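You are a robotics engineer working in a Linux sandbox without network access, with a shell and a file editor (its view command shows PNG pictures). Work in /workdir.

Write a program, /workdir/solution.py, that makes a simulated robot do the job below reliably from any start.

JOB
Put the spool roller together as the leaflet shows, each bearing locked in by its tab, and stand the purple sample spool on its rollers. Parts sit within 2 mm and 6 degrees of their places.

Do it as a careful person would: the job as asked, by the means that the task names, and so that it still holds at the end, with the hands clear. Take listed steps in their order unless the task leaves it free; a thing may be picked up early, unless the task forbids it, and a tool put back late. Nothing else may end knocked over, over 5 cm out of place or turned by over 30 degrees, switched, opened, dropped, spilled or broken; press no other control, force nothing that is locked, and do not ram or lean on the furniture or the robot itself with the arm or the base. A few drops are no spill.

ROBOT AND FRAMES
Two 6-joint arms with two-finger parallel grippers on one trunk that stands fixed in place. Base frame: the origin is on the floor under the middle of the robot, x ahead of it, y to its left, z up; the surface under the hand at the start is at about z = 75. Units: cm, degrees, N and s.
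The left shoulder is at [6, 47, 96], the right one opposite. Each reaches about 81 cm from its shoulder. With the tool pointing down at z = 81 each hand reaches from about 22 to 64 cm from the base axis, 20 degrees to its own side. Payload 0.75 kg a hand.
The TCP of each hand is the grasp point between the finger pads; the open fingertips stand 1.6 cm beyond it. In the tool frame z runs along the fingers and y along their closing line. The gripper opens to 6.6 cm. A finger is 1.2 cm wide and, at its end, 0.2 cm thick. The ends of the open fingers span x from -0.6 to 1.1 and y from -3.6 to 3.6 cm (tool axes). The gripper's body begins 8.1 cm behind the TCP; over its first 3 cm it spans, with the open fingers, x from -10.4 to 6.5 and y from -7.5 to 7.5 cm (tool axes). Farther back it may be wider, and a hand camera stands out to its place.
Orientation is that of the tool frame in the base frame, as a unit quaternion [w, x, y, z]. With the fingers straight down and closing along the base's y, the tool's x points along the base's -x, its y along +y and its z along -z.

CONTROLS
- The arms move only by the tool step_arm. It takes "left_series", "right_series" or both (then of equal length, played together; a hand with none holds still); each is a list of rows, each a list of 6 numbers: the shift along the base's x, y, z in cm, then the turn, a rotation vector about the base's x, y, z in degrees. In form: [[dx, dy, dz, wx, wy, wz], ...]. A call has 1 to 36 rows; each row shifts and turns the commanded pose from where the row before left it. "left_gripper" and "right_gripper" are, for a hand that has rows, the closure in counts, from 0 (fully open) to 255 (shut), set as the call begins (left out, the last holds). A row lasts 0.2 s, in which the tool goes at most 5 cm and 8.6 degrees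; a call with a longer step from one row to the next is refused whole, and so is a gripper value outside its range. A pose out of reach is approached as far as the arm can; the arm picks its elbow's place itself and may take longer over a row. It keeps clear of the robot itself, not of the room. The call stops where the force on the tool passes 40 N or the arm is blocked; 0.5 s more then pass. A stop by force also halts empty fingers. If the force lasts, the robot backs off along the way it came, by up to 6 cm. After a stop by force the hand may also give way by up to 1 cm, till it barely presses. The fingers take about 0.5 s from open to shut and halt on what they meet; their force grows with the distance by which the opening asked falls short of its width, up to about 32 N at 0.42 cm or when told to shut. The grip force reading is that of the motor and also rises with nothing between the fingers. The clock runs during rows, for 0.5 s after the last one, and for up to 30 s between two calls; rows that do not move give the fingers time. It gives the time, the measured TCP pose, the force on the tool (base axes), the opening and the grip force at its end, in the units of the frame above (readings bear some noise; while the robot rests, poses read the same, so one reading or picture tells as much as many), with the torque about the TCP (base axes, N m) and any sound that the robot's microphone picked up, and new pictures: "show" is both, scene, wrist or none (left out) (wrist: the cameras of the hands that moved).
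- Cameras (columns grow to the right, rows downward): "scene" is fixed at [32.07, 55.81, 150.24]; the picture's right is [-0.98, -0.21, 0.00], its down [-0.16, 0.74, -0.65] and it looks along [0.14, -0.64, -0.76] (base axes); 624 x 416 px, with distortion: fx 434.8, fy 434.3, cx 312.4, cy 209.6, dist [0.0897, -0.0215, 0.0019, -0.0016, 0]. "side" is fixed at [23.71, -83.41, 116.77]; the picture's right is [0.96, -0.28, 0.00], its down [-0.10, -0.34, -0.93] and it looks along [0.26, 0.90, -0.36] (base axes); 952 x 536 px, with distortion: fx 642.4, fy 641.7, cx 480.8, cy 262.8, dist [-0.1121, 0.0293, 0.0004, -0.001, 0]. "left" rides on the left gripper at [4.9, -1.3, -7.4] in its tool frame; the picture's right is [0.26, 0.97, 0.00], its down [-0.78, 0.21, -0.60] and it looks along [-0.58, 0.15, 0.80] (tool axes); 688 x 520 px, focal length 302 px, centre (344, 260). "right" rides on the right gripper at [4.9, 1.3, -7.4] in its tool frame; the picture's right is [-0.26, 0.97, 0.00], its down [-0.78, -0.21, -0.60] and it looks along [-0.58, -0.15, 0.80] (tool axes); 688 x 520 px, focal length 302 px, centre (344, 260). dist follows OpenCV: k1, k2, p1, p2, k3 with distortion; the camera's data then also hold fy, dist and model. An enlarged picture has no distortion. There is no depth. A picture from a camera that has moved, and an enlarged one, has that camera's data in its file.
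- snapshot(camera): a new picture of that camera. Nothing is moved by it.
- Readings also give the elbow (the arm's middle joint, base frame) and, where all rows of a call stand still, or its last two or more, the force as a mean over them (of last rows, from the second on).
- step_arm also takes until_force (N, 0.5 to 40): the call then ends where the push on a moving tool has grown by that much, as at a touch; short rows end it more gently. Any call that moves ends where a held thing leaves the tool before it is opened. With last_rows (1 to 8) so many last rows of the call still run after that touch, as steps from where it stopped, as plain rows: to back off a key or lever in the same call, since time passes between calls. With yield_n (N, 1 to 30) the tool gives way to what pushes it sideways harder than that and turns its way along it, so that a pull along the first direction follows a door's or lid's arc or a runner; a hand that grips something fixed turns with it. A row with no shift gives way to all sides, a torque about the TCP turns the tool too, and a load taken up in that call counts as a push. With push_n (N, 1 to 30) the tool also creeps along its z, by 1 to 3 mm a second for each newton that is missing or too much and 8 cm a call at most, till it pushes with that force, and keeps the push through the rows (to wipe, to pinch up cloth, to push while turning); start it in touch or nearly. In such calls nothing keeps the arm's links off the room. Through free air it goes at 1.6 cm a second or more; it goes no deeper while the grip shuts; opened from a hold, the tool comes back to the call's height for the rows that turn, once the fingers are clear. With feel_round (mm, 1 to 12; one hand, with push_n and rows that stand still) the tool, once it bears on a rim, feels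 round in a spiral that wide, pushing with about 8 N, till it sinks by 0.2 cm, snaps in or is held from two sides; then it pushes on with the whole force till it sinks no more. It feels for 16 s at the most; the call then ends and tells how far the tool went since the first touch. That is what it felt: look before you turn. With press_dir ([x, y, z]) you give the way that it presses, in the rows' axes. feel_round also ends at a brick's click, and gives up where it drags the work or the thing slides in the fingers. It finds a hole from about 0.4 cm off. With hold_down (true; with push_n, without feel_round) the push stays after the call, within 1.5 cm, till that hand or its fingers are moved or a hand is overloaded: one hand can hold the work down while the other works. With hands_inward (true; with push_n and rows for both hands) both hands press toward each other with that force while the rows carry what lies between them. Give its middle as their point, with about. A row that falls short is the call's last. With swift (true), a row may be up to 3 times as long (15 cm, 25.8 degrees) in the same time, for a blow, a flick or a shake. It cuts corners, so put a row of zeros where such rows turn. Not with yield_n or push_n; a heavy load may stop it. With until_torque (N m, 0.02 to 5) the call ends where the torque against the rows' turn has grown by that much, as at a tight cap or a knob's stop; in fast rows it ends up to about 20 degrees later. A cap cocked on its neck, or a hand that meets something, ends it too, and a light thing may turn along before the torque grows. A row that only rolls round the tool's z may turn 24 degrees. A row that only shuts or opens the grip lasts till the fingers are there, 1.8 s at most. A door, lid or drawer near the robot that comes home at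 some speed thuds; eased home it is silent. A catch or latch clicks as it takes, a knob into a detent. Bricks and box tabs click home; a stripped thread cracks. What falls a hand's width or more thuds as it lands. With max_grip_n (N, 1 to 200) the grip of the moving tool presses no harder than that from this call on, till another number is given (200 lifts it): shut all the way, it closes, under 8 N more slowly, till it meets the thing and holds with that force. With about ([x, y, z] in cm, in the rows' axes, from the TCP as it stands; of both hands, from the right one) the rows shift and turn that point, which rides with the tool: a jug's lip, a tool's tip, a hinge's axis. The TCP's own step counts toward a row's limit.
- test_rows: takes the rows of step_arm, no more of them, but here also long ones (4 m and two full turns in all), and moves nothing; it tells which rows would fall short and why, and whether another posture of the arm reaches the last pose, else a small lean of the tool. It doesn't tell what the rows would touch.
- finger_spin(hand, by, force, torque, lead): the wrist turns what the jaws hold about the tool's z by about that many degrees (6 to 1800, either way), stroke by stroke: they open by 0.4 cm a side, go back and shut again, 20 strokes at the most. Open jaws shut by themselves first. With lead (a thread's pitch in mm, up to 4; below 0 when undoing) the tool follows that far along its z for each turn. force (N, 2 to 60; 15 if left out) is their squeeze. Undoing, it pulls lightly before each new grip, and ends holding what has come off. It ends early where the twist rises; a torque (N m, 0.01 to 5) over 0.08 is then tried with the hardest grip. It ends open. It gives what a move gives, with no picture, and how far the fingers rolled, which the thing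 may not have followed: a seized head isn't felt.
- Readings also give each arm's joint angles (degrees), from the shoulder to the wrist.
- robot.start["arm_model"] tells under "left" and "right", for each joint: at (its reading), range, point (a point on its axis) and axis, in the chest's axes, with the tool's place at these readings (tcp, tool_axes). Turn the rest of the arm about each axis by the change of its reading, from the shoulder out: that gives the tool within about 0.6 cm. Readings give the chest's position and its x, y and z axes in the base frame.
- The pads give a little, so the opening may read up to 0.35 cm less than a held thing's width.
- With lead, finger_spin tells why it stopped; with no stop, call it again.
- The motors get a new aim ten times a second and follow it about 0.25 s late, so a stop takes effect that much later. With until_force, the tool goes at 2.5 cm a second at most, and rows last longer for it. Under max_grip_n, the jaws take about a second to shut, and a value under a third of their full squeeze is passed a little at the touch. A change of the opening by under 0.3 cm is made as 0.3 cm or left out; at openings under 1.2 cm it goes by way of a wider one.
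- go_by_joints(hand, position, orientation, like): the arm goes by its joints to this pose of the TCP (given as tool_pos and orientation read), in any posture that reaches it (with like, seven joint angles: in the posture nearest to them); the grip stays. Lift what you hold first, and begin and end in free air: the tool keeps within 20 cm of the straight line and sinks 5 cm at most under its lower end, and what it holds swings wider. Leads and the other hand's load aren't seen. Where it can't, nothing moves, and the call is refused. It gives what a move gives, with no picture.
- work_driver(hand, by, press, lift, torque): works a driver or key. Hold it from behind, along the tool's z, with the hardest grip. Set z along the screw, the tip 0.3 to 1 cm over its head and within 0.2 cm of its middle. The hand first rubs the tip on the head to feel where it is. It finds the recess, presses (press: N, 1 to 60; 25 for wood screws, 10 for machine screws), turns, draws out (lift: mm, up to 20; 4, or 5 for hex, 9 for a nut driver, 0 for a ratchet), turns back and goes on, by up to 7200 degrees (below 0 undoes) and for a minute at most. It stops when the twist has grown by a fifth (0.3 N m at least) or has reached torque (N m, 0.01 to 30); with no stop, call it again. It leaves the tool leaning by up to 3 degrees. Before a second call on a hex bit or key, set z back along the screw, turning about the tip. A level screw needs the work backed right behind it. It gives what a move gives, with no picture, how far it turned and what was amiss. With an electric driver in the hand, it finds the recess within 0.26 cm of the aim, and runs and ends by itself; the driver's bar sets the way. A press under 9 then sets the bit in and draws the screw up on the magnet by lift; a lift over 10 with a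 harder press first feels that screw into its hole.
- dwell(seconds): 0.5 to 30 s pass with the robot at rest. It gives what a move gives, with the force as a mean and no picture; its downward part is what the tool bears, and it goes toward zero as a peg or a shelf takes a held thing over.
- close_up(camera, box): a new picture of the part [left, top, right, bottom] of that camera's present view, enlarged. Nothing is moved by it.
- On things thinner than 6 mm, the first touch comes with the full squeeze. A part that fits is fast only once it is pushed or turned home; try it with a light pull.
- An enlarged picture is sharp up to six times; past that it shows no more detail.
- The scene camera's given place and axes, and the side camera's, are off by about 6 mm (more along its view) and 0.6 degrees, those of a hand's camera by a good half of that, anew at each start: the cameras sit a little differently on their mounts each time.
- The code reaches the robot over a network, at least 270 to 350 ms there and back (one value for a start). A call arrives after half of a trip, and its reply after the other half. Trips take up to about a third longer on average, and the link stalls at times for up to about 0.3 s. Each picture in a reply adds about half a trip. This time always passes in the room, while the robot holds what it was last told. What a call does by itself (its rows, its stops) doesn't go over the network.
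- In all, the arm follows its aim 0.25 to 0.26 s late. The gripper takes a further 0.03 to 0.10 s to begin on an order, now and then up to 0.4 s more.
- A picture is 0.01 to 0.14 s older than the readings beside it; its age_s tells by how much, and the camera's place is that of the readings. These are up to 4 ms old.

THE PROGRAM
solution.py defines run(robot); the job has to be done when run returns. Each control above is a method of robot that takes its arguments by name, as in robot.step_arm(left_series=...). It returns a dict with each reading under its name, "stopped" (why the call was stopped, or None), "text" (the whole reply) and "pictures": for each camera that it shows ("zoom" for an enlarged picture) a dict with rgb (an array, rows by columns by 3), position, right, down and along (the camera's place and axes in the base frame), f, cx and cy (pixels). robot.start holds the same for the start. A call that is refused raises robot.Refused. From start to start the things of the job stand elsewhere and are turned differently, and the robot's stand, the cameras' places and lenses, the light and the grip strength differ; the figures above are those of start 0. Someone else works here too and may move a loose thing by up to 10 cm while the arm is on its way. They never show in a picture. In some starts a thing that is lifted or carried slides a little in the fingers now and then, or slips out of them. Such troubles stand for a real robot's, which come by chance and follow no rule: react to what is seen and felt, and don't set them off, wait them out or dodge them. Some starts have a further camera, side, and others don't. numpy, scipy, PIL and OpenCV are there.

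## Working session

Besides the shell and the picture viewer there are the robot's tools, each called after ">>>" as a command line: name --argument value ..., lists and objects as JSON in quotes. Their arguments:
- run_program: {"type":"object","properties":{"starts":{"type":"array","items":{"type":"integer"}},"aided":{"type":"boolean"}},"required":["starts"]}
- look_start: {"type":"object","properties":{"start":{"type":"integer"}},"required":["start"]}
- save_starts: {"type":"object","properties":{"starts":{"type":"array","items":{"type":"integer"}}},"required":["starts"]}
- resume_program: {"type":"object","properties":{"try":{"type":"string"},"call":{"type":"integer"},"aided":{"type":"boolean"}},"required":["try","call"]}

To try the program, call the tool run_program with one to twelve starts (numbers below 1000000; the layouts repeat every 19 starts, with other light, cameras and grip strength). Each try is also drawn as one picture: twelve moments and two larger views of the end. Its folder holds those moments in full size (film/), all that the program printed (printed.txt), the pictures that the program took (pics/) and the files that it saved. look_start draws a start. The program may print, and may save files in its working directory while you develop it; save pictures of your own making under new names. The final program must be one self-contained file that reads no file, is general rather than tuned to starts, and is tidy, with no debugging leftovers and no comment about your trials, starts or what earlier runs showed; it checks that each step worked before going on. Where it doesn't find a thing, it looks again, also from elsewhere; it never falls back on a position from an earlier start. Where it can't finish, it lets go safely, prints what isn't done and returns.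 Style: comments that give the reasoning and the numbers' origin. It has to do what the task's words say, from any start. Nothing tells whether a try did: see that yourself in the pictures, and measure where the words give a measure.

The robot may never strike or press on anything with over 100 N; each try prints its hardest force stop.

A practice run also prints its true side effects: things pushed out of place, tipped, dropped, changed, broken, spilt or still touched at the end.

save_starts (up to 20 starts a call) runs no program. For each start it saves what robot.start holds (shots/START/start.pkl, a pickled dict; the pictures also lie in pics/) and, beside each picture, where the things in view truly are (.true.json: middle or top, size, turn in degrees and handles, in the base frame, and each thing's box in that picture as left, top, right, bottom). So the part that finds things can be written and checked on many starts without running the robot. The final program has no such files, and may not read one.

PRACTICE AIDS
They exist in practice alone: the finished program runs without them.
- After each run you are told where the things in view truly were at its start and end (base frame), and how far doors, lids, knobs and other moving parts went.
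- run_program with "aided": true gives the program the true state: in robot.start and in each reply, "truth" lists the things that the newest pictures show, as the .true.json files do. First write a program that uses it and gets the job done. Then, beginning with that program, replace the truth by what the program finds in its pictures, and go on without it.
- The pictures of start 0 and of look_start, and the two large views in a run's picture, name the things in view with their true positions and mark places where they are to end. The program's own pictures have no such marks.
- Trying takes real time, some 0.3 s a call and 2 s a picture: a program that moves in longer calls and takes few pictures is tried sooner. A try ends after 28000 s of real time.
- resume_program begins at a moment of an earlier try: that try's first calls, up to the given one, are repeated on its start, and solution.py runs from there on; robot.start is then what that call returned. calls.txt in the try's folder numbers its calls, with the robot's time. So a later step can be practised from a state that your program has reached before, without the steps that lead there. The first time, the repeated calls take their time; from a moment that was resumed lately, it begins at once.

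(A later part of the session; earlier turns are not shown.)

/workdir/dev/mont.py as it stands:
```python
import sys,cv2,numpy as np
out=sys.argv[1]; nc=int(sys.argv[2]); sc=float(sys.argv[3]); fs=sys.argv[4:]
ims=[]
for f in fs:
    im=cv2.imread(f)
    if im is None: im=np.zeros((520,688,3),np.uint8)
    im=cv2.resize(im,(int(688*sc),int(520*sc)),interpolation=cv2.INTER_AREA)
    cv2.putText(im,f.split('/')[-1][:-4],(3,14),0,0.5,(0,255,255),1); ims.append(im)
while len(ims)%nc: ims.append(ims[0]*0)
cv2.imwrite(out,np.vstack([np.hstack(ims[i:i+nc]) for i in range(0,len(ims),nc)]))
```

```bash
cd /workdir/dev; cat dev.py dbg.py quiet.py full.py build.sh fn.sh sm.py ld.py; ls ../runs | tail -30
```

```text
# ---- dev helpers
import traceback,os
class Proxy:
    def __init__(s,robot): s.r=robot; s.start=robot.start; s.Refused=robot.Refused; s.n=0; s.t=0; s.pics=0
    def __getattr__(s,k):
        f=getattr(s.r,k)
        def g(**a):
            s.n+=1; r=f(**a); s.t=r.get('t',s.t); s.pics+=k in('snapshot','close_up')
            snd=[l for l in r.get('text','').split('\n') if any(w in l.lower() for w in ('click','sound','hear','thud','snap'))]
            if snd and k=='step_arm': print('   SOUND',s.n,snd)
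            if r.get('stopped'): print('   STOPPED',s.n,r['stopped'])
            return r
        return g
KINDS={k.name:k for k in PARTS}
NP=[0]; LAST={}; JOB=[]
def keep(name,pic,items=(),others=(),raw=False):
    NP[0]+=1; n=f'p{NP[0]:03d}_{name}'
    cv2.imwrite(n+'.jpg',draw(pic,items,others),[1,85])
    if raw: cv2.imwrite(n+'.png',pic.rgb[:,:,::-1]); pickle.dump(dict(f=pic.f,cx=pic.centre[0],cy=pic.centre[1],camera=pic.camera,fingers=[T for _,T in pic.fingers],T=[T for _,T in items]),open(n+'.pkl','wb'))
    return n
def places(b): return [b.foot]+[p for g in b.groups for p in g]
def checkpoint(b,name=''):
    ix=lambda t: b.things.index(t) if t in b.things else None
    pickle.dump(dict(n=b.robot.n,arms=[dict(errors=a.errors,aim=a.aim,sag=a.sag,esag=a.empty_sag,drawn=a.drawn_mount,held=ix(a.held),hold=a.hold,grasp=a.grasp and tuple(a.grasp),q=a.q,gap=a.gap) for a in b.arms],
        things=[(t.kind.name,t.T,t.seat) for t in b.things],trays=b.trays,places=[ix(p.thing) for p in places(b)]),open(f'cp_{b.robot.n}.pkl','wb'))
    print('== CP',b.robot.n,name,'t %.0f cpu %.0f pics %d'%(b.robot.t,time.process_time(),b.robot.pics))
def restore(cls,robot,path):
    d=pickle.load(open(path,'rb')); robot.n=d['n']
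    pics={a:dict(right=(1,0,0),down=(0,1,0),along=(0,0,1),position=(0,0,0)) for a in('left','right')}
    st=dict(robot.start,pictures=pics)
    for a,s in zip(('left','right'),d['arms']):
        for k,v in (('_orientation',(0,0,1,0)),('_tool_pos',(35,0,100)),('_finger_gap',s.get('gap',OPEN)),('_contact_force',(0,0,0))): st.setdefault(a+k,v)
    robot.start=st; b=cls(robot)
    b.things=[Thing(KINDS[k],T) for k,T,c in d['things']]; b.trays=d['trays']
    b.walls.append((CLUTTER, pose(at=(max(tray[0, 3] for tray in b.trays), 0, 0))))
    for t,x in zip(b.things,d['things']): t.seat=x[2]
    for p,i in zip(places(b),d.get('places',[])):
        if i is not None:
            p.thing=b.things[i]
    for a,s in zip(b.arms,d['arms']):
        a.drawn_mount=s['drawn']; a.set_errors(s['errors']); a.aim=s['aim']; a.sag=s['sag']; a.empty_sag=s.get('esag',s['sag']); a.hold=s['hold']; a.held=None if s['held'] is None else b.things[s['held']]; a.q=s['q']
        a.grasp=s.get('grasp') and Grasp(*s['grasp'])
    return b
def wrap(cls,name,after=None,before=None):
    f=getattr(cls,name)
    def g(self,*a,**k):
        if before: before(self,*a,**k)
        try: r=f(self,*a,**k)
        except Failed:
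            if after and name in('see_hold','inspect'): after(self,'FAIL',*a,**k)
            raise
        if after: after(self,r,*a,**k)
        return r
    setattr(cls,name,g)
def _bf(pic,r,kind,starts,cov,others):
    if len(starts)==28: LAST['alt']=(round(r[2],2),round(pic.merit(kind,r,others),2)); return
    LAST['alt']=''; LAST.update(prev=LAST.get('share',0),pic=pic,kind=kind,shape=kind.shape,T=r[0],share=r[2],others=others,start=starts[-1])
wrap(Picture,'best_fit',_bf)
def last(name,raw=False):
    L=LAST; return 'sp %.2f sh %.2f vw %.2f col %.2f '%(L['pic'].spill(L['kind'],L['T'],L['others']),L['share'],L['pic'].in_view(L['shape'],L['T'],L['others']),L['pic'].coloured(L['kind'],L['T'],L['others']))+keep(name,L['pic'],[(L['shape'],L['T'])],L['others'],raw)
lean=lambda T: round(angle(T[:3,2],-UP))
wrap(Bench,'recognise',lambda b,r,arm,kind,*a: print('  recognise',arm.name,kind.name,'YES' if r else 'no',carry(LAST['T'],kind.shape.centre),last('rec_'+kind.name+('_y' if r else '_n'))))
wrap(Bench,'scan',lambda b,r,arm,target,*a: print('  scan',arm.name,target,'t %.0f cpu %.0f'%(b.robot.t,time.process_time()),[k.name for k in b.missing()]))
wrap(Calibration,'solve',lambda c,r: print('  cal',c.views[-1][0].name,c.views[-1][2],'mis %.1f max %.1f'%(r[-1],r.max())))
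wrap(Bench,'view',lambda b,r,arm,target,way,d: r or print('  no view',arm.name,target,way,d))
wrap(Bench,'look',lambda b,r,arm,thing,reach,picture=None: (picture is None) and print('  look',thing.kind.name,r,thing.centre,apart(thing.T,LAST['was']),last('look_'+thing.kind.name)),lambda b,arm,thing,*a: LAST.update(was=thing.T))
wrap(Bench,'find_again',None,lambda b,t: print('  FIND AGAIN',t.kind.name,t.centre))
wrap(Hands,'take',lambda b,r,p: print('  took gap %.2f'%p.arm.gap,'miss',apart(inv(p.arm.hold),p.grasp.pose)),lambda b,p: print(' take',b.robot.n,p.arm.name,p.thing.kind.name,'cost %.1f w %.2f gap %.2f lean'%(p.cost,p.grasp.width,p.grasp.gap),lean(p.thing.T@p.grasp.pose),p.thing.centre))
wrap(Hands,'see_hold',lambda b,r,arm: print('  hold',b.robot.n,r,apart(arm.hold,LAST['hold']),'raw',apart(inv(arm.tool)@LAST['T'],LAST['hold']),'lean',lean(arm.tool),LAST['alt'],last('hold')),lambda b,arm: LAST.update(hold=arm.hold))
wrap(Hands,'put_down',None,lambda b,arm,spots: print(' put_down',b.robot.n,arm.held.kind.name,spots[0][:3,3]))
wrap(Job,'see_assembly',lambda b,r,arm,*a: print('  assembly',b.robot.n,arm.name,bool(r),apart(b.base.T,LAST['base']),'z %.2f'%b.base.T[2,3],'whole %.2f'%LAST['prev'],last('asm')),lambda b,*a: LAST.update(base=b.base.T))
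def _full(b,arm,place): return apart(inv(b.base.T@place.T)@arm.tool@arm.hold,np.eye(4))
CUR={}
wrap(Job,'seat',None,lambda b,*a: print('  seat',b.robot.n))
for _n in ('peck','tilt_in','cradle','corner_in'): wrap(Job,_n,lambda b,*a: CUR.clear(),(lambda n: lambda b,arm,place: (CUR.update(b=b,place=place),print(' ',n,b.robot.n)))(_n))
def _after(tag): return lambda arm,*a,**k: CUR and arm.held and print('    ',tag,arm.robot.n,_full(CUR['b'],arm,CUR['place']),'F',np.round(arm.force,1))
wrap(Arm,'glide',_after('glide')); wrap(Arm,'press',_after('press')); wrap(Job,'lean_on',lambda b,r,arm,*a: _after('lean ')(arm))
wrap(Job,'recover',None,lambda b,n: (CUR.clear(),print('  recover',b.robot.n,[(round(a.gap,2),apart(inv(LAST['G'])@a.tool,np.eye(4))) for a in b.arms if a is LAST.get('taker')])))
wrap(Hands,'take',None,lambda b,p: LAST.update(G=p.thing.T@p.grasp.pose,taker=p.arm))
def _col(pic,r,kind,T,others=(),unseen=0.0):
    if unseen: print('  last look %.2f'%r,keep('lastlook',pic,[(kind.shape,T)],others))
wrap(Picture,'coloured',_col)
wrap(Job,'sits',lambda b,r,arm,place: print('  sits',b.robot.n,arm.name,place.kind.name,r,apart(inv(b.base.T@place.T)@LAST['T'],np.eye(4)),'out %.2f'%place.out if place.kind is BEARING else '',last('sits')))
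_push=push
def push(ps,step,height,force):
    r=_push(ps,step,height,force); print('     push',step,height,force,'-> %.2f'%r,*[p.tip for p in ps],*[np.round(p.arm.force,1) for p in ps]); return r
wrap(Job,'next_step',lambda b,r: checkpoint(b,r and (r.__name__ if not hasattr(r,'func') else r.func.__name__+' '+r.args[0][0].kind.name)))
def finish(b,f):
    try: f()
    except BaseException: print(traceback.format_exc())
    NF[0]=-99; b.leave(); print('undone',dict(b.undone()))
    print('END t %.0f cpu %.0f calls %d pics %d'%(b.robot.t,time.process_time(),b.robot.n,b.robot.pics),'built',len(b.built()))
NF=[0]
def _abort(b,n):
    NF[0]+=1
    if NF[0]>0 and (NF[0]>9 or n>6 or b.robot.t>2600): raise KeyboardInterrupt('dev abort')
wrap(Job,'recover',None,_abort)
_p2=print
def print(*a):
    _p2(*a)
    if a and a[0] in ('Trying again:','While drawing back:') and not isinstance(a[1],(Failed,Stopped)): _p2(traceback.format_exc())
import pickle, time
np.set_printoptions(precision=2, suppress=True, linewidth=170)
def draw(pic,items,others=(),im=None,col=(0,255,0)):
    if im is None: im=np.uint8((pic.rgb[:,:,::-1]/255.)**.75*255).copy()
    for shape,T in items:
        P,u,n=pic.outline(shape,T,others)
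        for p,m in zip(u-0.5,n):
            t=np.array([m[1],-m[0]])*1.2
            cv2.line(im,tuple(np.int32((p-t)*16)),tuple(np.int32((p+t)*16)),col,1,cv2.LINE_AA,4)
    return im
_log=open('log.txt','a',buffering=1)
_print=print
def print(*a): _print(*a,file=_log)
def run(robot):
    b=Job(Proxy(robot))
    finish(b,b.work)
#!/bin/sh
# usage: build.sh [dev tail files]
cd /workdir/dev; cat src/*.py > lib.py; cat lib.py "$@" > ../solution.py
sh_ () 
{ 
    awk -v a="== CP $2 " -v b="== CP $3 " 'index($0,b)==1{exit} index($0,a)==1{f=1} f' $1/log.txt | sed 's/  */ /g; s/\[ /[/g' | cut -c1-175
}
import sys,re,glob
for d in sorted(sum((glob.glob('/workdir/runs/'+a+'*') for a in sys.argv[1:]),[])):
    out=[];pk=0;t0=None
    for l in open(d+'/log.txt'):
        if l.startswith('== CP'):
            w=l.split(); nm=w[4][:2] if w[3]=='build_in' else w[3][:4]
            out.append(('/%d'%pk if pk else '')+' %s@%s'%(nm,w[2])); pk=0
        elif l.startswith('Trying'): out.append(' [!'+l[14:].strip().replace('the ','')+']')
        elif l.startswith(' put_down'): out.append(' pd')
        elif 'FIND AGAIN' in l: out.append(' FA')
        elif 'STOPPED' in l: out.append(' STOP')
        elif l.startswith('END'): out.append('\n   '+l.strip())
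        elif re.match(r'\S*(Error|Failed|Stopped|Refused)',l): out.append('\n   '+l.strip())
        elif l.startswith('     glide'): pk+=1
    print(d.split('/')[-1],''.join(out))
import sys,json,glob; sys.path.insert(0,'/workdir/dev')
exec(open('/workdir/dev/lib.py').read()); exec(open('/workdir/dev/dbg.py').read())
_src=open('/workdir/dev/dev.py').read(); exec(_src[:_src.index('def wrap')])
START=pickle.load(open('/workdir/shots/0/start.pkl','rb'))
class R: start=START; n=0; Refused=KeyError
def load(run,cp): return restore(Job,R(),f'/workdir/runs/{run}/cp_{cp}.pkl')
def pic(arm,run,n,gap=None):
    p,=glob.glob(f'/workdir/runs/{run}/pics/{n}_*.json'); raw=json.load(open(p)); raw['rgb']=cv2.imread(p[:-4]+'png')[:,:,::-1].copy()
    arm.q=arm.solve(camera_pose(raw)@inv(arm.drawn_mount))
    if gap: arm.gap=gap
    return Picture(raw,arm.tool@arm.mount,arm.fingers()+arm.load(arm.tool))
018_start0
019_start10
019_start8
019_start9
020_start0
020_start1
020_start10
020_start11
020_start8
020_start9
021_start57
021_start58
021_start62
021_start65
021_start67
021_start68
021_start74
021_start75
022_start76
022_start77
022_start78
022_start79
022_start80
022_start81
022_start82
022_start83
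022_start84
022_start85
022_start86
022_start87
```

```bash
cd /workdir/dev; python3 sm.py 022; nproc; free -g | head -2
```

```text
022_start76  get_@0 plac@95 pd fr@121/4 fr@154/9 ro@199/6 ro@231/6 be@265/1 be@301/1 push@330 be@383/1 be@410/1 push@439 ta@508/4 ta@541 [!tab keeps sliding] ta@563 [!tab keeps sliding] ta@569 [!tab keeps sliding] pd ta@587/3 ta@618 pd [!tab does not go in]/1 ta@670 [!tab does not go in]/1 ta@682 [!tab does not go in] pd/1 ta@707/3 ta@737 pd [!tab does not go in]/1 ta@785 [!tab does not go in]/1 ta@797 [!tab does not go in] pd/1 ta@821 [!tab does not go in]/1 ta@847 pd
   END t 1706 cpu 93 calls 861 pics 215 built 12
022_start77  get_@0 plac@96 [!fingers do not get round base] plac@110 FA pd fr@138/5 fr@171/4 ro@199/6 ro@226 [!roller does not go in]/4 ro@253/6 be@272/1 be@298/1 push@331 be@382/1 be@414/1 push@446 push@499 ta@541/3 ta@571/3 ta@601/3 ta@634 [!fingers do not get round tab] ta@649 pd [!tab does not go in]/1 ta@708 [!tab does not go in] pd/1 ta@733/3 gu@768/3 sp@797 pd/8 None@861 None@861
   END t 1737 cpu 98 calls 862 pics 232 built 15
022_start78  get_@0 plac@107 pd fr@135/11 fr@185/3 ro@213/6 ro@248/6 be@285/1 be@316/1 push@348 [!bearing does not sit right] be@410 FA [!a bearing is not to be found] be@524/1 push@556 [!a bearing does not go home] push@603 [!a bearing does not go home] push@647 [!a bearing does not go home] push@701 [!a bearing does not go home] push@749 [!a bearing does not go home] push@796 [!a bearing does not go home] push@844 [!a bearing does not go home] push@888
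   END t 1739 cpu 191 calls 892 pics 267 built 7
022_start79  get_@0 plac@101 fr@101/5 fr@130/4 ro@163/6 ro@194/6 be@228/1 be@258/1 push@287 be@331/1 be@362 FA [!bearing is no longer there] be@381 pd/1 push@437 ta@493/3 ta@529/3 ta@560/3 ta@591 pd/3 gu@643 FA FA FA/4 sp@693/9 None@736 None@736
   END t 1576 cpu 102 calls 738 pics 208 built 15
022_start80  get_@0 plac@102 pd fr@128/6 fr@162/3 ro@188 [!roller does not go in]/4 ro@212 [!roller does not go in]/4 ro@225/6 ro@246/6 be@281/1 be@308/1 push@337 be@388/1 be@418 [!bearing does not lie in its cradle]/1 be@443/1 push@461 [!bearing does not sit right] be@529 FA [!a bearing is not to be found] be@620 [!not to be found: bearing] be@721 [!not to be found: bearing] be@823 [!not to be found: bearing] be@926 [!not to be found: bearing] be@1025 [!not to be found: bearing] be@1125
   END t 2585 cpu 285 calls 1128 pics 500 built 8
022_start81  get_@0 plac@97 pd fr@121/3 fr@152/30 ro@241/6 ro@270 [!roller does not go in]/4 ro@296 [!roller does not go in]/4 ro@309/5 be@328/1 be@357 [!right arm is held back]/1 be@387/1 push@420 be@470/1 be@498/1 push@528 ta@589/3 ta@624/3 ta@659 [!tab does not find face of frame]/1 ta@683/4 ta@705/4 gu@738 [!base has been moved] gu@757 [!base has been moved]/22 gu@813 [!guide sits badly in fingers] pd gu@824/4 sp@861/11 None@910 None@910
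   END t 1840 cpu 98 calls 911 pics 218 built 15
022_start82  get_@0 plac@101 pd pd fr@153/6 fr@190/3 ro@216 [!roller does not go in]/4 ro@241/6 ro@263/6 be@298/1 be@328/1 push@357 be@406/1 be@436/1 push@467 ta@523/3 ta@560 FA FA FA/4 ta@607 [!tab does not find face of frame]/1 ta@626 [!tab keeps sliding] ta@632/3 ta@658 pd [!tab does not go in]/1 ta@712 [!tab does not go in]/1 ta@726 [!tab does not find face of frame] pd/1 ta@746/3 gu@781 [!base has been moved] gu@803/3 sp@823 pd/3 None@873 None@873
   END t 1861 cpu 100 calls 875 pics 235 built 15
022_start83  get_@0 FA FA FA FA FA FA FA FA FA FA FA [!it found no way there; nothing moved]
   Refused: it found no way there; nothing moved get_@490 [!it found no way there; nothing moved]
   Refused: it found no way there; nothing moved get_@491 [!it found no way there; nothing moved]
   Refused: it found no way there; nothing moved get_@492 [!it found no way there; nothing moved]
   Refused: it found no way there; nothing moved get_@493 [!it found no way there; nothing moved]
   Refused: it found no way there; nothing moved get_@494 [!it found no way there; nothing moved]
   Refused: it found no way there; nothing moved get_@495 [!it found no way there; nothing moved]
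   Refused: it found no way there; nothing moved get_@496
   END t 1064 cpu 321 calls 498 pics 361 built 0
022_start84  get_@0 FA plac@152 [!base is no longer there] plac@159 FA pd fr@187/39 fr@295/4 ro@324 [!roller does not go in]/4 ro@349 [!roller does not go in]/4 ro@362/6 ro@382/6 be@413/1 be@443/1 push@469 be@522/1 be@553/1 push@586 ta@653/3 ta@682 FA FA FA/3 ta@733/3 ta@764 [!tab does not find face of frame]/1 ta@788 [!tab does not find face of frame]/1 ta@799 FA [!tab does not sit right]/3 ta@857 pd/3 gu@913/4 sp@942/3 None@971 None@971
   END t 2027 cpu 128 calls 972 pics 286 built 15
022_start85  get_@0 plac@88 fr@88/3 fr@116/11 ro@160/6 ro@188/6 be@221/1 be@250/1 push@278 be@319/1 be@350/1 push@383 ta@448/3 ta@482/4 ta@514/3 ta@549/3 gu@587 [!base has been moved]/18 gu@657/4 sp@674/3 None@704 None@704
   END t 1458 cpu 83 calls 706 pics 179 built 15
022_start86  get_@0 plac@99 pd fr@124/3 fr@155/4 ro@184/6 ro@214/6 be@250/1 be@277/1 push@304 be@348/1 be@380/1 push@413 ta@473/4 ta@507/3 ta@537 [!tab does not find face of frame]/1 ta@564 [!tab does not go in]/1 ta@578 [!tab does not find face of frame] pd/1 ta@601 [!tab does not find face of frame]/1 ta@625 [!tab does not find face of frame]/1 ta@635 [!tab does not find face of frame] pd/1 ta@659/3 ta@696/3 gu@734 [!guide does not go in]/27 gu@814 [!guide does not go in]/33 gu@897 [!base has been moved] pd/30 gu@989 [!left arm is held back] gu@991
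   END t 1962 cpu 102 calls 992 pics 224 built 13
022_start87  get_@0 plac@95 pd STOP [!stopped in row 10 (left hand): held thing left tool; commanded pose is now measured one] FA plac@114 pd fr@142/3 fr@167/3 ro@199/6 ro@236/6 be@268/1 be@300 [!bearing does not lie in its cradle]/1 be@324/1 push@342 be@382/1 be@411/1 push@440 ta@502/3 ta@532 FA [!tab does not sit right]/3 ta@594/3 ta@626/3 ta@658/3 gu@693/8 sp@739/3 None@770 None@770
   END t 1660 cpu 97 calls 772 pics 217 built 15
2
               total        used        free      shared  buff/cache   available
Mem:               3           0           3           0           0           3
```

```bash
cd /workdir/runs; . ../dev/fn.sh; grep -n "== CP" 022_start81/log.txt | tail -4; tail -25 022_start81/log.txt | cut -c1-200; ls 022_start81 | grep -v "^p[0-9]" | head -60
```

```text
465:== CP 824 build_in guide t 1645 cpu 91 pics 200
483:== CP 861 build_in spool t 1725 cpu 94 pics 209
508:== CP 910 None t 1832 cpu 98 pics 218
509:== CP 910 None t 1832 cpu 98 pics 218
  took gap 4.98 miss [-0.07  0.   -0.1   0.    0.13  0.  ]
  hold 876 True [ 0.03 -0.02  0.01  0.09  0.32  0.05] raw [ 0.02 -0.02  0.05  0.09  0.17  0.05] lean 1  sp 0.00 sh 0.95 vw 0.76 col 0.74 p163_hold
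  assembly 878 right True [-0.03  0.16 -0.   -0.63  0.21  0.28] z 74.99 whole 0.92 sp 0.05 sh 0.92 vw 0.33 col 0.70 p164_asm
  peck 878
     glide 880 [ 0.09  0.96  2.35  2.36 -1.51  0.32] F [-5.6 -2.5 18.8]
     glide 882 [-0.08  0.6   2.2   2.36 -1.29  0.43] F [-2.5  1.3 21.6]
     glide 884 [-0.24  0.09  1.88  1.89 -0.85  0.89] F [-3.7  2.3 21.8]
     glide 886 [ 0.05 -0.11  1.79  1.78 -0.85  0.43] F [-4.9 -0.9 22. ]
     glide 888 [ 0.17 -1.35  0.06 -0.62  0.3  -0.37] F [ 0.3  4.5 12.7]
     glide 890 [ 0.28 -0.94  0.04 -1.07  0.32 -0.71] F [ 2.7  1.2 -0.9]
     glide 892 [-0.17 -0.36 -0.02 -1.29  0.91 -0.48] F [-5.1 -5.1  2.4]
     glide 894 [ 0.1  -0.15  0.2  -0.95  0.34 -0.59] F [ 1.9  1.3 -1.8]
     glide 896 [ 0.23  0.    0.18 -1.18  0.45 -0.01] F [-0.2 -1.5 10.6]
     glide 897 [ 0.21  0.03  0.18 -0.72 -0.01 -0.36] F [ 0.9 -2.   7.7]
     press 898 [ 0.14 -0.02  0.12 -0.72 -0.01 -0.36] F [-1.4 -0.3 12.8]
  seat 898
     glide 899 [ 0.02 -0.18  0.04 -0.15 -0.13 -0.14] F [1.4 2.3 5.2]
  assembly 905 right True [ 0.06 -0.02  0.    0.6  -0.14 -0.18] z 75.00 whole 0.73 sp 0.20 sh 0.84 vw 0.37 col 1.00 p165_asm
  sits 906 right spool False [-0.02 -0.1  -0.03  3.32 -0.    0.67]  sp 0.00 sh 0.54 vw 0.77 col 0.72 p166_sits
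  assembly 909 right True [ 0.02  0.05  0.    0.08 -0.14 -0.13] z 75.00 whole 0.76 sp 0.00 sh 0.91 vw 0.37 col 0.94 p167_asm
  sits 910 right spool True [ 0.01 -0.17  0.08  5.    0.    0.23]  sp 0.00 sh 0.99 vw 0.99 col 0.73 p168_sits
== CP 910 None t 1832 cpu 98 pics 218
== CP 910 None t 1832 cpu 98 pics 218
undone {}
END t 1840 cpu 98 calls 911 pics 218 built 15
calls.txt
cp_0.pkl
cp_121.pkl
cp_152.pkl
cp_241.pkl
cp_270.pkl
cp_296.pkl
cp_309.pkl
cp_328.pkl
cp_357.pkl
cp_387.pkl
cp_420.pkl
cp_470.pkl
cp_498.pkl
cp_528.pkl
cp_589.pkl
cp_624.pkl
cp_659.pkl
cp_683.pkl
cp_705.pkl
cp_738.pkl
cp_757.pkl
cp_813.pkl
cp_824.pkl
cp_861.pkl
cp_910.pkl
cp_97.pkl
film
film.png
log.txt
pics
printed.txt
solution.py
```

```bash
cd /workdir/runs; sed -n 483,510p 022_start81/log.txt | cut -c1-200; ls 022_start81/film; python3 ../dev/mont.py /tmp/m.png 3 0.8 022_start81/p163_hold.jpg 022_start81/p164_asm.jpg 022_start81/p165_asm.jpg 022_start81/p166_sits.jpg 022_start81/p167_asm.jpg 022_start81/p168_sits.jpg
```

```text
== CP 861 build_in spool t 1725 cpu 94 pics 209
  look spool True [ 42.9  -49.74  81.99] [ 0.14 -0.02 -0.01  0.11  0.01 -0.36] sp 0.00 sh 0.99 vw 0.85 col 0.66 p161_look_spool
 take 866 right spool cost 0.8 w 5.00 gap 6.60 lean 0 [ 42.9  -49.74  81.99]
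  last look 0.70 p162_lastlook
  took gap 4.98 miss [-0.07  0.   -0.1   0.    0.13  0.  ]
  hold 876 True [ 0.03 -0.02  0.01  0.09  0.32  0.05] raw [ 0.02 -0.02  0.05  0.09  0.17  0.05] lean 1  sp 0.00 sh 0.95 vw 0.76 col 0.74 p163_hold
  assembly 878 right True [-0.03  0.16 -0.   -0.63  0.21  0.28] z 74.99 whole 0.92 sp 0.05 sh 0.92 vw 0.33 col 0.70 p164_asm
  peck 878
     glide 880 [ 0.09  0.96  2.35  2.36 -1.51  0.32] F [-5.6 -2.5 18.8]
     glide 882 [-0.08  0.6   2.2   2.36 -1.29  0.43] F [-2.5  1.3 21.6]
     glide 884 [-0.24  0.09  1.88  1.89 -0.85  0.89] F [-3.7  2.3 21.8]
     glide 886 [ 0.05 -0.11  1.79  1.78 -0.85  0.43] F [-4.9 -0.9 22. ]
     glide 888 [ 0.17 -1.35  0.06 -0.62  0.3  -0.37] F [ 0.3  4.5 12.7]
     glide 890 [ 0.28 -0.94  0.04 -1.07  0.32 -0.71] F [ 2.7  1.2 -0.9]
     glide 892 [-0.17 -0.36 -0.02 -1.29  0.91 -0.48] F [-5.1 -5.1  2.4]
     glide 894 [ 0.1  -0.15  0.2  -0.95  0.34 -0.59] F [ 1.9  1.3 -1.8]
     glide 896 [ 0.23  0.    0.18 -1.18  0.45 -0.01] F [-0.2 -1.5 10.6]
     glide 897 [ 0.21  0.03  0.18 -0.72 -0.01 -0.36] F [ 0.9 -2.   7.7]
     press 898 [ 0.14 -0.02  0.12 -0.72 -0.01 -0.36] F [-1.4 -0.3 12.8]
  seat 898
     glide 899 [ 0.02 -0.18  0.04 -0.15 -0.13 -0.14] F [1.4 2.3 5.2]
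  assembly 905 right True [ 0.06 -0.02  0.    0.6  -0.14 -0.18] z 75.00 whole 0.73 sp 0.20 sh 0.84 vw 0.37 col 1.00 p165_asm
  sits 906 right spool False [-0.02 -0.1  -0.03  3.32 -0.    0.67]  sp 0.00 sh 0.54 vw 0.77 col 0.72 p166_sits
  assembly 909 right True [ 0.02  0.05  0.    0.08 -0.14 -0.13] z 75.00 whole 0.76 sp 0.00 sh 0.91 vw 0.37 col 0.94 p167_asm
  sits 910 right spool True [ 0.01 -0.17  0.08  5.    0.    0.23]  sp 0.00 sh 0.99 vw 0.99 col 0.73 p168_sits
== CP 910 None t 1832 cpu 98 pics 218
== CP 910 None t 1832 cpu 98 pics 218
undone {}
00_0s.png
01_63s.png
02_105s.png
03_177s.png
04_277s.png
05_436s.png
06_607s.png
07_838s.png
08_1032s.png
09_1277s.png
10_1499s.png
11_1840s.png
```

View /tmp/m.png

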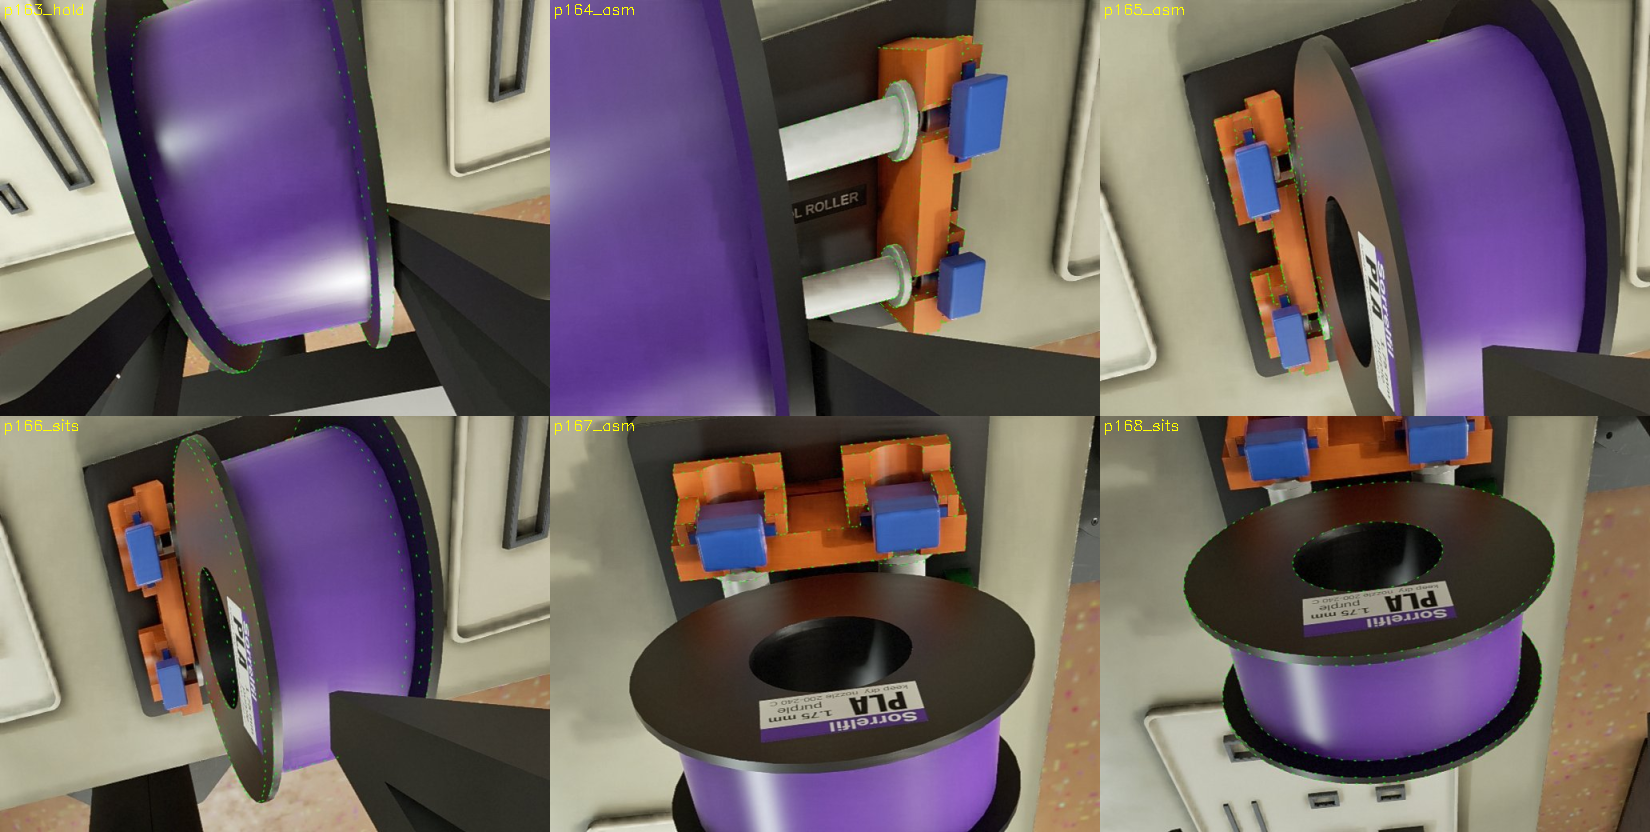

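```bash
cd /workdir/runs; . ../dev/fn.sh; sh_ 022_start80 188 246; echo ------; sh_ 022_start84 324 382 | grep -v "look\|sits"
```

```text
== CP 188 build_in roller t 412 cpu 37 pics 82
 look roller True [55.79 -32.04 76.69] [-0.11 -0.05 -0.01 0.07 0.01 0.38] sp 0.01 sh 0.90 vw 0.99 col 0.96 p049_look_roller
 take 191 right roller cost 2.1 w 1.80 gap 2.70 lean 12 [55.79 -32.04 76.69]
 last look 0.93 p050_lastlook
 took gap 1.66 miss [0.01 0.07 -0.06 0.14 -0. 0.03]
 hold 204 True [-0.08 -0.04 -0.03 -0.17 -0.52 -0.16] raw [-0.11 -0.05 0.02 -0.22 -0.52 -0.16] lean 0 sp 0.16 sh 0.87 vw 0.89 col 0.78 p051_hold
 assembly 205 right True [0.1 -0.09 0.01 0.65 0.08 -0.03] z 75.00 whole 0.95 sp 0.04 sh 0.92 vw 0.62 col 1.00 p052_asm
 tilt_in 205
 glide 208 [-0.01 -0.1 2.83 -8.75 -0.02 0.14] F [0.9 0.8 1.1]
 glide 209 [0.01 0.18 2.97 -8.74 -0.02 0.23] F [-5.4 -6.4 0.1]
 glide 210 [0.01 0.48 2.69 0.49 -0.34 0.21] F [2.7 4.5 -0.8]
 glide 211 [0.02 0.45 1.9 0.81 -0.5 0.36] F [-1.3 0.2 6.9]
Trying again: the roller does not go in
 recover 211 [(1.66, array([-25.4 , 6.03, -5.37, 1.29, -17.46, -171.55]))]
== CP 212 build_in roller t 473 cpu 40 pics 87
 hold 214 False [-0.04 -0.01 -0.07 -0.01 14.82 0.3 ] raw [0.01 0.06 -0.33 0.22 8.04 -1.45] lean 1 (np.float64(0.84), np.float64(1.04)) sp 0.17 sh 0.53 vw 0.81 col 0.77 p053_ho
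 hold 216 True [0. -0. 0.01 -0.07 -0.66 -0.1 ] raw [-0.01 -0.01 0.03 -0.09 -0.66 -0.09] lean 14 sp 0.25 sh 0.88 vw 0.89 col 0.80 p054_hold
 assembly 217 right True [0.02 0.1 -0.01 0.51 -0.09 0.17] z 74.98 whole 0.89 sp 0.00 sh 0.88 vw 0.42 col 0.99 p055_asm
 tilt_in 217
 glide 221 [-0.05 -0.11 2.83 -9.02 -0.08 -0.32] F [1.1 0.3 1.3]
 glide 222 [-0.07 0.19 2.76 -8.94 -0.1 0.18] F [-4.2 -7.3 0.3]
 glide 223 [-0.05 0.4 2.67 0.18 -0.28 0.41] F [3. 4.3 3.4]
 glide 224 [-0.05 0.28 1.45 0.26 -0.42 -0.08] F [-1.1 -0.3 5.9]
Trying again: the roller does not go in
 recover 224 [(1.66, array([-26.37, 11.97, -6.15, -20.08, -19. , -171.64]))]
== CP 225 build_in roller t 501 cpu 42 pics 90
 hold 227 False [-0.02 0. -0.15 0.02 -21.49 -0.18] raw [-0.08 0.01 -0.26 0.12 -15.61 0.58] lean 13 (np.float64(0.87), np.float64(1.01)) sp 0.23 sh 0.65 vw 0.92 col 0.78 p056_h
 hold 230 True [-0. 0. -0.01 0.04 0.28 0.06] raw [0.01 0. -0.02 0.06 0.28 0.06] lean 7 sp 0.18 sh 0.84 vw 0.92 col 0.71 p057_hold
 assembly 231 right True [-0.19 -0.04 0.01 -1.16 -0.13 -0.13] z 75.00 whole 0.98 sp 0.10 sh 0.96 vw 0.53 col 0.96 p058_asm
 tilt_in 231
 glide 235 [0. -0.13 2.95 -8.86 -0.1 -0.39] F [0.3 0.8 1.5]
 glide 236 [0.14 0.2 2.87 -8.94 0. 0.1 ] F [-4.5 -6. 0.1]
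 glide 237 [0.03 0.22 1.94 -0.39 0.25 0.24] F [4.8 6.1 -1.8]
 glide 238 [0.16 0.04 1.09 -0.05 -0.08 0. ] F [1.2 1.3 0.4]
 seat 238
 glide 239 [0.15 0.11 0.35 0.03 -0.01 -0.18] F [0.1 0.7 1.1]
 glide 240 [0.16 0.01 -0.07 -0.06 0.08 0.14] F [-1.3 -0.7 5. ]
 assembly 245 right True [0. -0.01 -0.01 -0. -0.27 0.02] z 74.99 whole 0.90 sp 0.12 sh 0.93 vw 0.75 col 0.98 p059_asm
 sits 246 right roller True [-0.01 -0.01 -0.09 0.46 0. 0.25] sp 0.00 sh 0.94 vw 0.94 col 0.95 p060_sits
------
== CP 324 build_in roller t 647 cpu 59 pics 128
 take 327 left roller cost 1.6 w 1.80 gap 2.70 lean 0 [40.34 20.74 76.7 ]
 took gap 1.66 miss [0. 0.02 0.02 0.11 0. 0. ]
 hold 338 True [0.03 0. 0.02 0. -0.27 0.01] raw [0.02 0. 0.03 0. -0.27 0.01] lean 1 sp 0.15 sh 0.87 vw 0.79 col 0.80 p077_hold
 assembly 339 left True [-0.05 0.05 0.02 0.31 0.29 0. ] z 75.01 whole 0.89 sp 0.00 sh 0.89 vw 0.51 col 0.96 p078_asm
 tilt_in 339
 glide 344 [0.03 0.19 2.86 9.09 -0.06 0.12] F [1. -0.6 0.3]
 glide 345 [0.02 -0.16 2.98 9.09 -0.06 -0.09] F [-3.7 8. 0.2]
 glide 347 [-0.04 -0.22 1.92 0.39 0.07 -0.23] F [4.8 -7.7 -1.6]
 glide 348 [0.02 -0.28 1.52 -0.25 -0.26 -0.19] F [1.3 -3.1 -0.1]
Trying again: the roller does not go in
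 recover 348 [(1.66, array([21.24, 3.51, -3.5 , 0.48, 0.03, 0.18]))]
== CP 349 build_in roller t 702 cpu 61 pics 133
 hold 351 True [0. -0. 0. 0. -0.01 -0.05] raw [-0. 0. 0.01 0. -0.01 -0.06] lean 0 sp 0.13 sh 0.86 vw 0.81 col 0.77 p079_hold
 assembly 352 left True [0.01 0.01 -0. 0.05 0.02 0.01] z 75.01 whole 0.91 sp 0.00 sh 0.89 vw 0.51 col 0.95 p080_asm
 tilt_in 352
 glide 357 [-0.03 0.33 2.43 9.38 0.23 0.01] F [0.6 0.2 0.7]
 glide 358 [0.03 0. 2.72 9.46 0.15 0.12] F [-4.8 7.2 0. ]
 glide 360 [0.01 -0.35 2.63 -0.13 -0.43 -0.18] F [2.7 -5.5 4. ]
 glide 361 [0.04 -0.35 1.7 -0.54 -0.52 -0.46] F [-0.4 0. 8. ]
Trying again: the roller does not go in
 recover 361 [(1.66, array([21.29, 3.48, -3.68, 0.72, 0.28, 0.5 ]))]
== CP 362 build_in roller t 730 cpu 62 pics 135
 hold 364 False [-0.01 0. -0.09 0.03 -16.99 -0.2 ] raw [0.05 0.04 0.1 0.27 -9.52 -1.62] lean 0 (np.float64(0.82), np.float64(0.88)) sp 0.43 sh 0.63 vw 0.87 col 0.65 p081_hold
 hold 366 True [0. 0. 0. -0.01 -0.1 0.04] raw [-0. 0. 0. -0.01 -0.1 0.04] lean 17 sp 0.08 sh 0.81 vw 0.90 col 0.73 p082_hold
 assembly 368 left True [0.01 -0.01 -0.01 -0.19 -0.03 -0.02] z 75.00 whole 0.90 sp 0.08 sh 0.90 vw 0.40 col 0.98 p083_asm
 tilt_in 368
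 glide 371 [-0.06 0.17 2.82 9.29 0.1 0.02] F [-0.7 -0.4 -0.1]
 glide 372 [0.04 -0.15 2.88 9.28 0.08 -0.16] F [-3.2 4.9 0.4]
 glide 373 [-0.09 -0.12 1.98 0.36 0.39 0.09] F [4.3 -4.6 -1.3]
 glide 374 [-0.02 0.05 1. 0.11 -0.03 0.2 ] F [0.7 -1.1 1.7]
 seat 374
 glide 375 [-0.01 0.08 0.43 0.05 -0.13 0.15] F [0. -1.5 1.6]
 glide 376 [-0. -0.01 -0.03 -0.03 -0.06 0.15] F [-1.5 1.5 2.1]
 assembly 381 left True [-0.08 -0.04 -0.03 0.01 0.67 -0.12] z 74.98 whole 0.76 sp 0.12 sh 0.78 vw 0.69 col 0.99 p084_asm
```

```bash
cd /workdir/runs; . ../dev/fn.sh; for r in 022_start7[6-9] 022_start8[0-24-7]; do awk '/tilt_in/{f=1;n=0; print FILENAME, $0; next} f&&/glide/{n++; if(n<=4) print; else f=0} /Trying/{if(f)print; f=0}' $r/log.txt | sed 's/  */ /g; s/\[ /[/g; s/F .*//' | tr '\n' ' ' | sed 's/022_/\n/g; s/glide [0-9]* //g; s/\/log.txt//g'; done
```

```text
start76 tilt_in 216  [-0.06 -0.13 2.84 -9.39 0.29 0.01]   [0.16 0.16 2.89 -8.99 0.04 -0.02]   [-0.1 0.16 2.01 -0.07 0.07 0.01]   [-0.04 0.11 1.12 -0.15 0.3 0.2 ]  
start76 tilt_in 248  [0.13 0.1 3.09 8.73 -0.18 0.21]   [0.21 -0.16 3.02 8.81 -0.27 -0.38]   [-0.21 -0.24 2. 0.55 0.1 -0.55]   [-0.06 -0.13 1.17 -0.1 0.12 0.08]  
start77 tilt_in 212  [-0.04 -0.06 2.86 -8.8 0.04 0.06]   [-0.01 0.15 2.86 -9.05 0.13 0.08]   [0.06 0.18 1.96 -0.23 -0.24 -0.3 ]   [-0.03 0.04 1.04 0.19 -0.01 -0.03]  
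start77 tilt_in 244  [0.04 0.1 2.85 8.88 -0.04 0.21]   [-0.15 -0.1 2.9 9.12 -0.25 -0.27]   [-0.06 -0.04 1.83 0.19 -0.48 -0.35]   [-0.1 -0.16 1.58 -0.21 0.11 -0.15]  Trying again: the roller does not go in 
start77 tilt_in 257  [-0.07 0.12 2.91 8.92 0.23 0.15]   [-0.13 -0.15 3.07 8.65 0.12 0.03]   [-0.04 -0.14 1.82 0.07 -0.25 -0.04]   [0.04 -0.11 1.15 0.02 -0.16 0.14]  
start78 tilt_in 232  [-0.04 -0.23 2.83 -8.95 0.15 -0.06]   [0.11 0.15 3.06 -8.95 -0.02 -0.26]   [-0. 0.2 2.14 -0.03 0.1 0.23]   [0.04 0.11 1.27 0.06 0.03 0.1 ]  
start78 tilt_in 268  [-0.96 1.04 2.44 9.04 0.25 -0.27]   [-0.86 0.86 2.46 8.93 0.02 -0.12]   [-0.09 -0.13 1.62 0.36 0.07 -0.29]   [0.08 -0.13 1.29 -0.09 -0.16 -0.32]  
start79 tilt_in 180  [0.03 -0.1 2.8 -8.85 -0.09 0.03]   [0.1 0.23 2.85 -8.94 -0.03 -0.03]   [-0.03 0.48 2.74 0.41 -0.51 0.46]   [-0.03 0.16 1.01 0.05 -0.19 0.19]  
start79 tilt_in 211  [0.07 0.03 2.79 8.73 -0.14 -0. ]   [0.1 -0.18 2.85 8.73 -0.14 0.03]   [0.13 -0.26 1.85 0.12 -0.27 0.25]   [0.04 -0.26 1.33 -0.36 -0.11 0.12]  
start80 tilt_in 205  [-0.01 -0.1 2.83 -8.75 -0.02 0.14]   [0.01 0.18 2.97 -8.74 -0.02 0.23]   [0.01 0.48 2.69 0.49 -0.34 0.21]   [0.02 0.45 1.9 0.81 -0.5 0.36]  Trying again: the roller does not go in 
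start80 tilt_in 217  [-0.05 -0.11 2.83 -9.02 -0.08 -0.32]   [-0.07 0.19 2.76 -8.94 -0.1 0.18]   [-0.05 0.4 2.67 0.18 -0.28 0.41]   [-0.05 0.28 1.45 0.26 -0.42 -0.08]  Trying again: the roller does not go in 
start80 tilt_in 231  [0. -0.13 2.95 -8.86 -0.1 -0.39]   [0.14 0.2 2.87 -8.94 0. 0.1 ]   [0.03 0.22 1.94 -0.39 0.25 0.24]   [0.16 0.04 1.09 -0.05 -0.08 0. ]  
start80 tilt_in 264  [-0.37 0.6 2.6 9.38 0.23 0.02]   [-0.27 0.29 3.07 8.7 -0.08 -0.01]   [-0.06 -0.06 1.96 0.17 0.25 0.09]   [0.04 0.01 1.24 -0.08 0.15 0.03]  
start81 tilt_in 257  [-0. -0.23 2.67 -8.86 0.07 0.06]   [0.1 -0. 2.72 -9.1 0.15 0.23]   [-0. 0.22 2.74 0.32 -0.44 0.6 ]   [-0.11 0.1 1.01 0.07 0.12 -0.06]  
start81 tilt_in 286  [0.03 0.05 3.07 8.53 -0.36 -0.3 ]   [0.01 -0.19 2.93 8.85 -0.18 -0.17]   [-0.26 -0.07 1.99 0.17 -0.46 -0.61]   [-0.03 -0.17 1.59 -0.45 -0.26 0.26]  Trying again: the roller does not go in 
start81 tilt_in 299  [-0.02 0.11 3.01 9.08 -0.18 -0.21]   [-0. -0.2 3.04 8.66 -0.22 -0.06]   [0.01 -0.34 2.71 -0.8 -0.73 -0.5 ]   [0.05 -0.61 2.52 -1.57 -0.59 -0.29]  Trying again: the roller does not go in 
start81 tilt_in 312  [-0.19 0.53 2.36 9.55 0.17 -0.16]   [-0.22 0.4 2.62 9.13 -0.06 -0.09]   [-0.11 -0.19 2.04 -0.04 -0.31 -0.26]   [-0.04 -0.01 0.58 0.25 0.1 0.06]  
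start82 tilt_in 234  [0.09 -0.18 2.74 -9.12 0.06 -0.05]   [0.07 0.14 2.73 -8.97 -0.1 -0.05]   [0.05 0.4 2.44 0.51 -0.33 0.22]   [0.07 0.27 1.42 0.34 -0.34 0.19]  Trying again: the roller does not go in 
start82 tilt_in 247  [-0.11 -0.14 2.77 -9.11 0.08 0.18]   [0.17 0.17 2.84 -8.87 -0.01 0.26]   [-0.07 0.25 2.03 -0.2 0.19 0.06]   [0.09 0.08 1.1 -0.11 -0.07 0.16]  
start82 tilt_in 281  [-0.08 0.15 2.95 8.74 -0.07 -0.24]   [-0.13 0.17 2.85 8.9 0.11 -0.17]   [-0.19 -0.26 1.85 0.16 0.08 -0.35]   [-0.01 -0.15 1.08 -0.02 0.09 -0.15]  
start84 tilt_in 339  [0.03 0.19 2.86 9.09 -0.06 0.12]   [0.02 -0.16 2.98 9.09 -0.06 -0.09]   [-0.04 -0.22 1.92 0.39 0.07 -0.23]   [0.02 -0.28 1.52 -0.25 -0.26 -0.19]  Trying again: the roller does not go in 
start84 tilt_in 352  [-0.03 0.33 2.43 9.38 0.23 0.01]   [0.03 0. 2.72 9.46 0.15 0.12]   [0.01 -0.35 2.63 -0.13 -0.43 -0.18]   [0.04 -0.35 1.7 -0.54 -0.52 -0.46]  Trying again: the roller does not go in 
start84 tilt_in 368  [-0.06 0.17 2.82 9.29 0.1 0.02]   [0.04 -0.15 2.88 9.28 0.08 -0.16]   [-0.09 -0.12 1.98 0.36 0.39 0.09]   [-0.02 0.05 1. 0.11 -0.03 0.2 ]  
start84 tilt_in 399  [-0.01 -0.23 2.74 -9.34 -0.16 0.12]   [0.04 0.08 2.83 -9.26 0.09 -0.16]   [0.05 0.16 2.08 -0.18 0.01 -0.19]   [-0.04 0.11 1.02 0.05 0.08 -0.17]  
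start85 tilt_in 175  [-0.06 -0.16 2.82 -9.15 0.02 -0.08]   [-0.03 0.09 2.76 -9.07 -0.06 0.08]   [-0.13 0.17 1.96 -0.05 0.07 0.22]   [0.03 -0.03 1.08 0.26 -0.11 -0.13]  
start85 tilt_in 205  [-0.01 0.09 2.78 8.87 0.01 0.16]   [0.15 -0.21 2.8 9.03 0.01 0.25]   [-0.11 -0.21 1.82 0.39 0.19 -0.22]   [0.04 -0.23 1.35 -0.27 -0.11 -0.1 ]  
start86 tilt_in 198  [0.05 -0.06 2.94 -9.1 -0.16 -0.18]   [0.04 0.23 2.88 -9.1 -0.16 -0.03]   [0.03 0.28 2.08 -0.16 -0.19 -0.15]   [-0.08 0.2 1.21 0.17 -0.03 -0.21]  
start86 tilt_in 233  [-0.12 0.34 3.1 8.73 -0.06 -0.01]   [-0.34 0.42 2.72 9.37 -0.03 0.21]   [-0.27 -0.16 1.93 0.58 0.28 -0.31]   [-0.09 -0.13 1.16 0. 0.05 -0.09]  
start87 tilt_in 217  [-0.18 0.04 2.81 8.91 0.34 -0.13]   [0.06 -0.1 2.8 9. 0.1 0.05]   [-0.08 -0.21 1.9 0.23 0.05 -0.3 ]   [-0.08 -0.08 1.07 -0.19 -0.02 -0.11]  
start87 tilt_in 253  [0.02 -0.1 2.96 -8.79 -0.34 0.11]   [0.06 0.14 2.78 -8.71 0.07 0.11]   [-0.11 0.05 1.7 -0.26 0.41 -0.22]   [0.03 0.03 1.06 0.02 -0.1 -0.01]  
```

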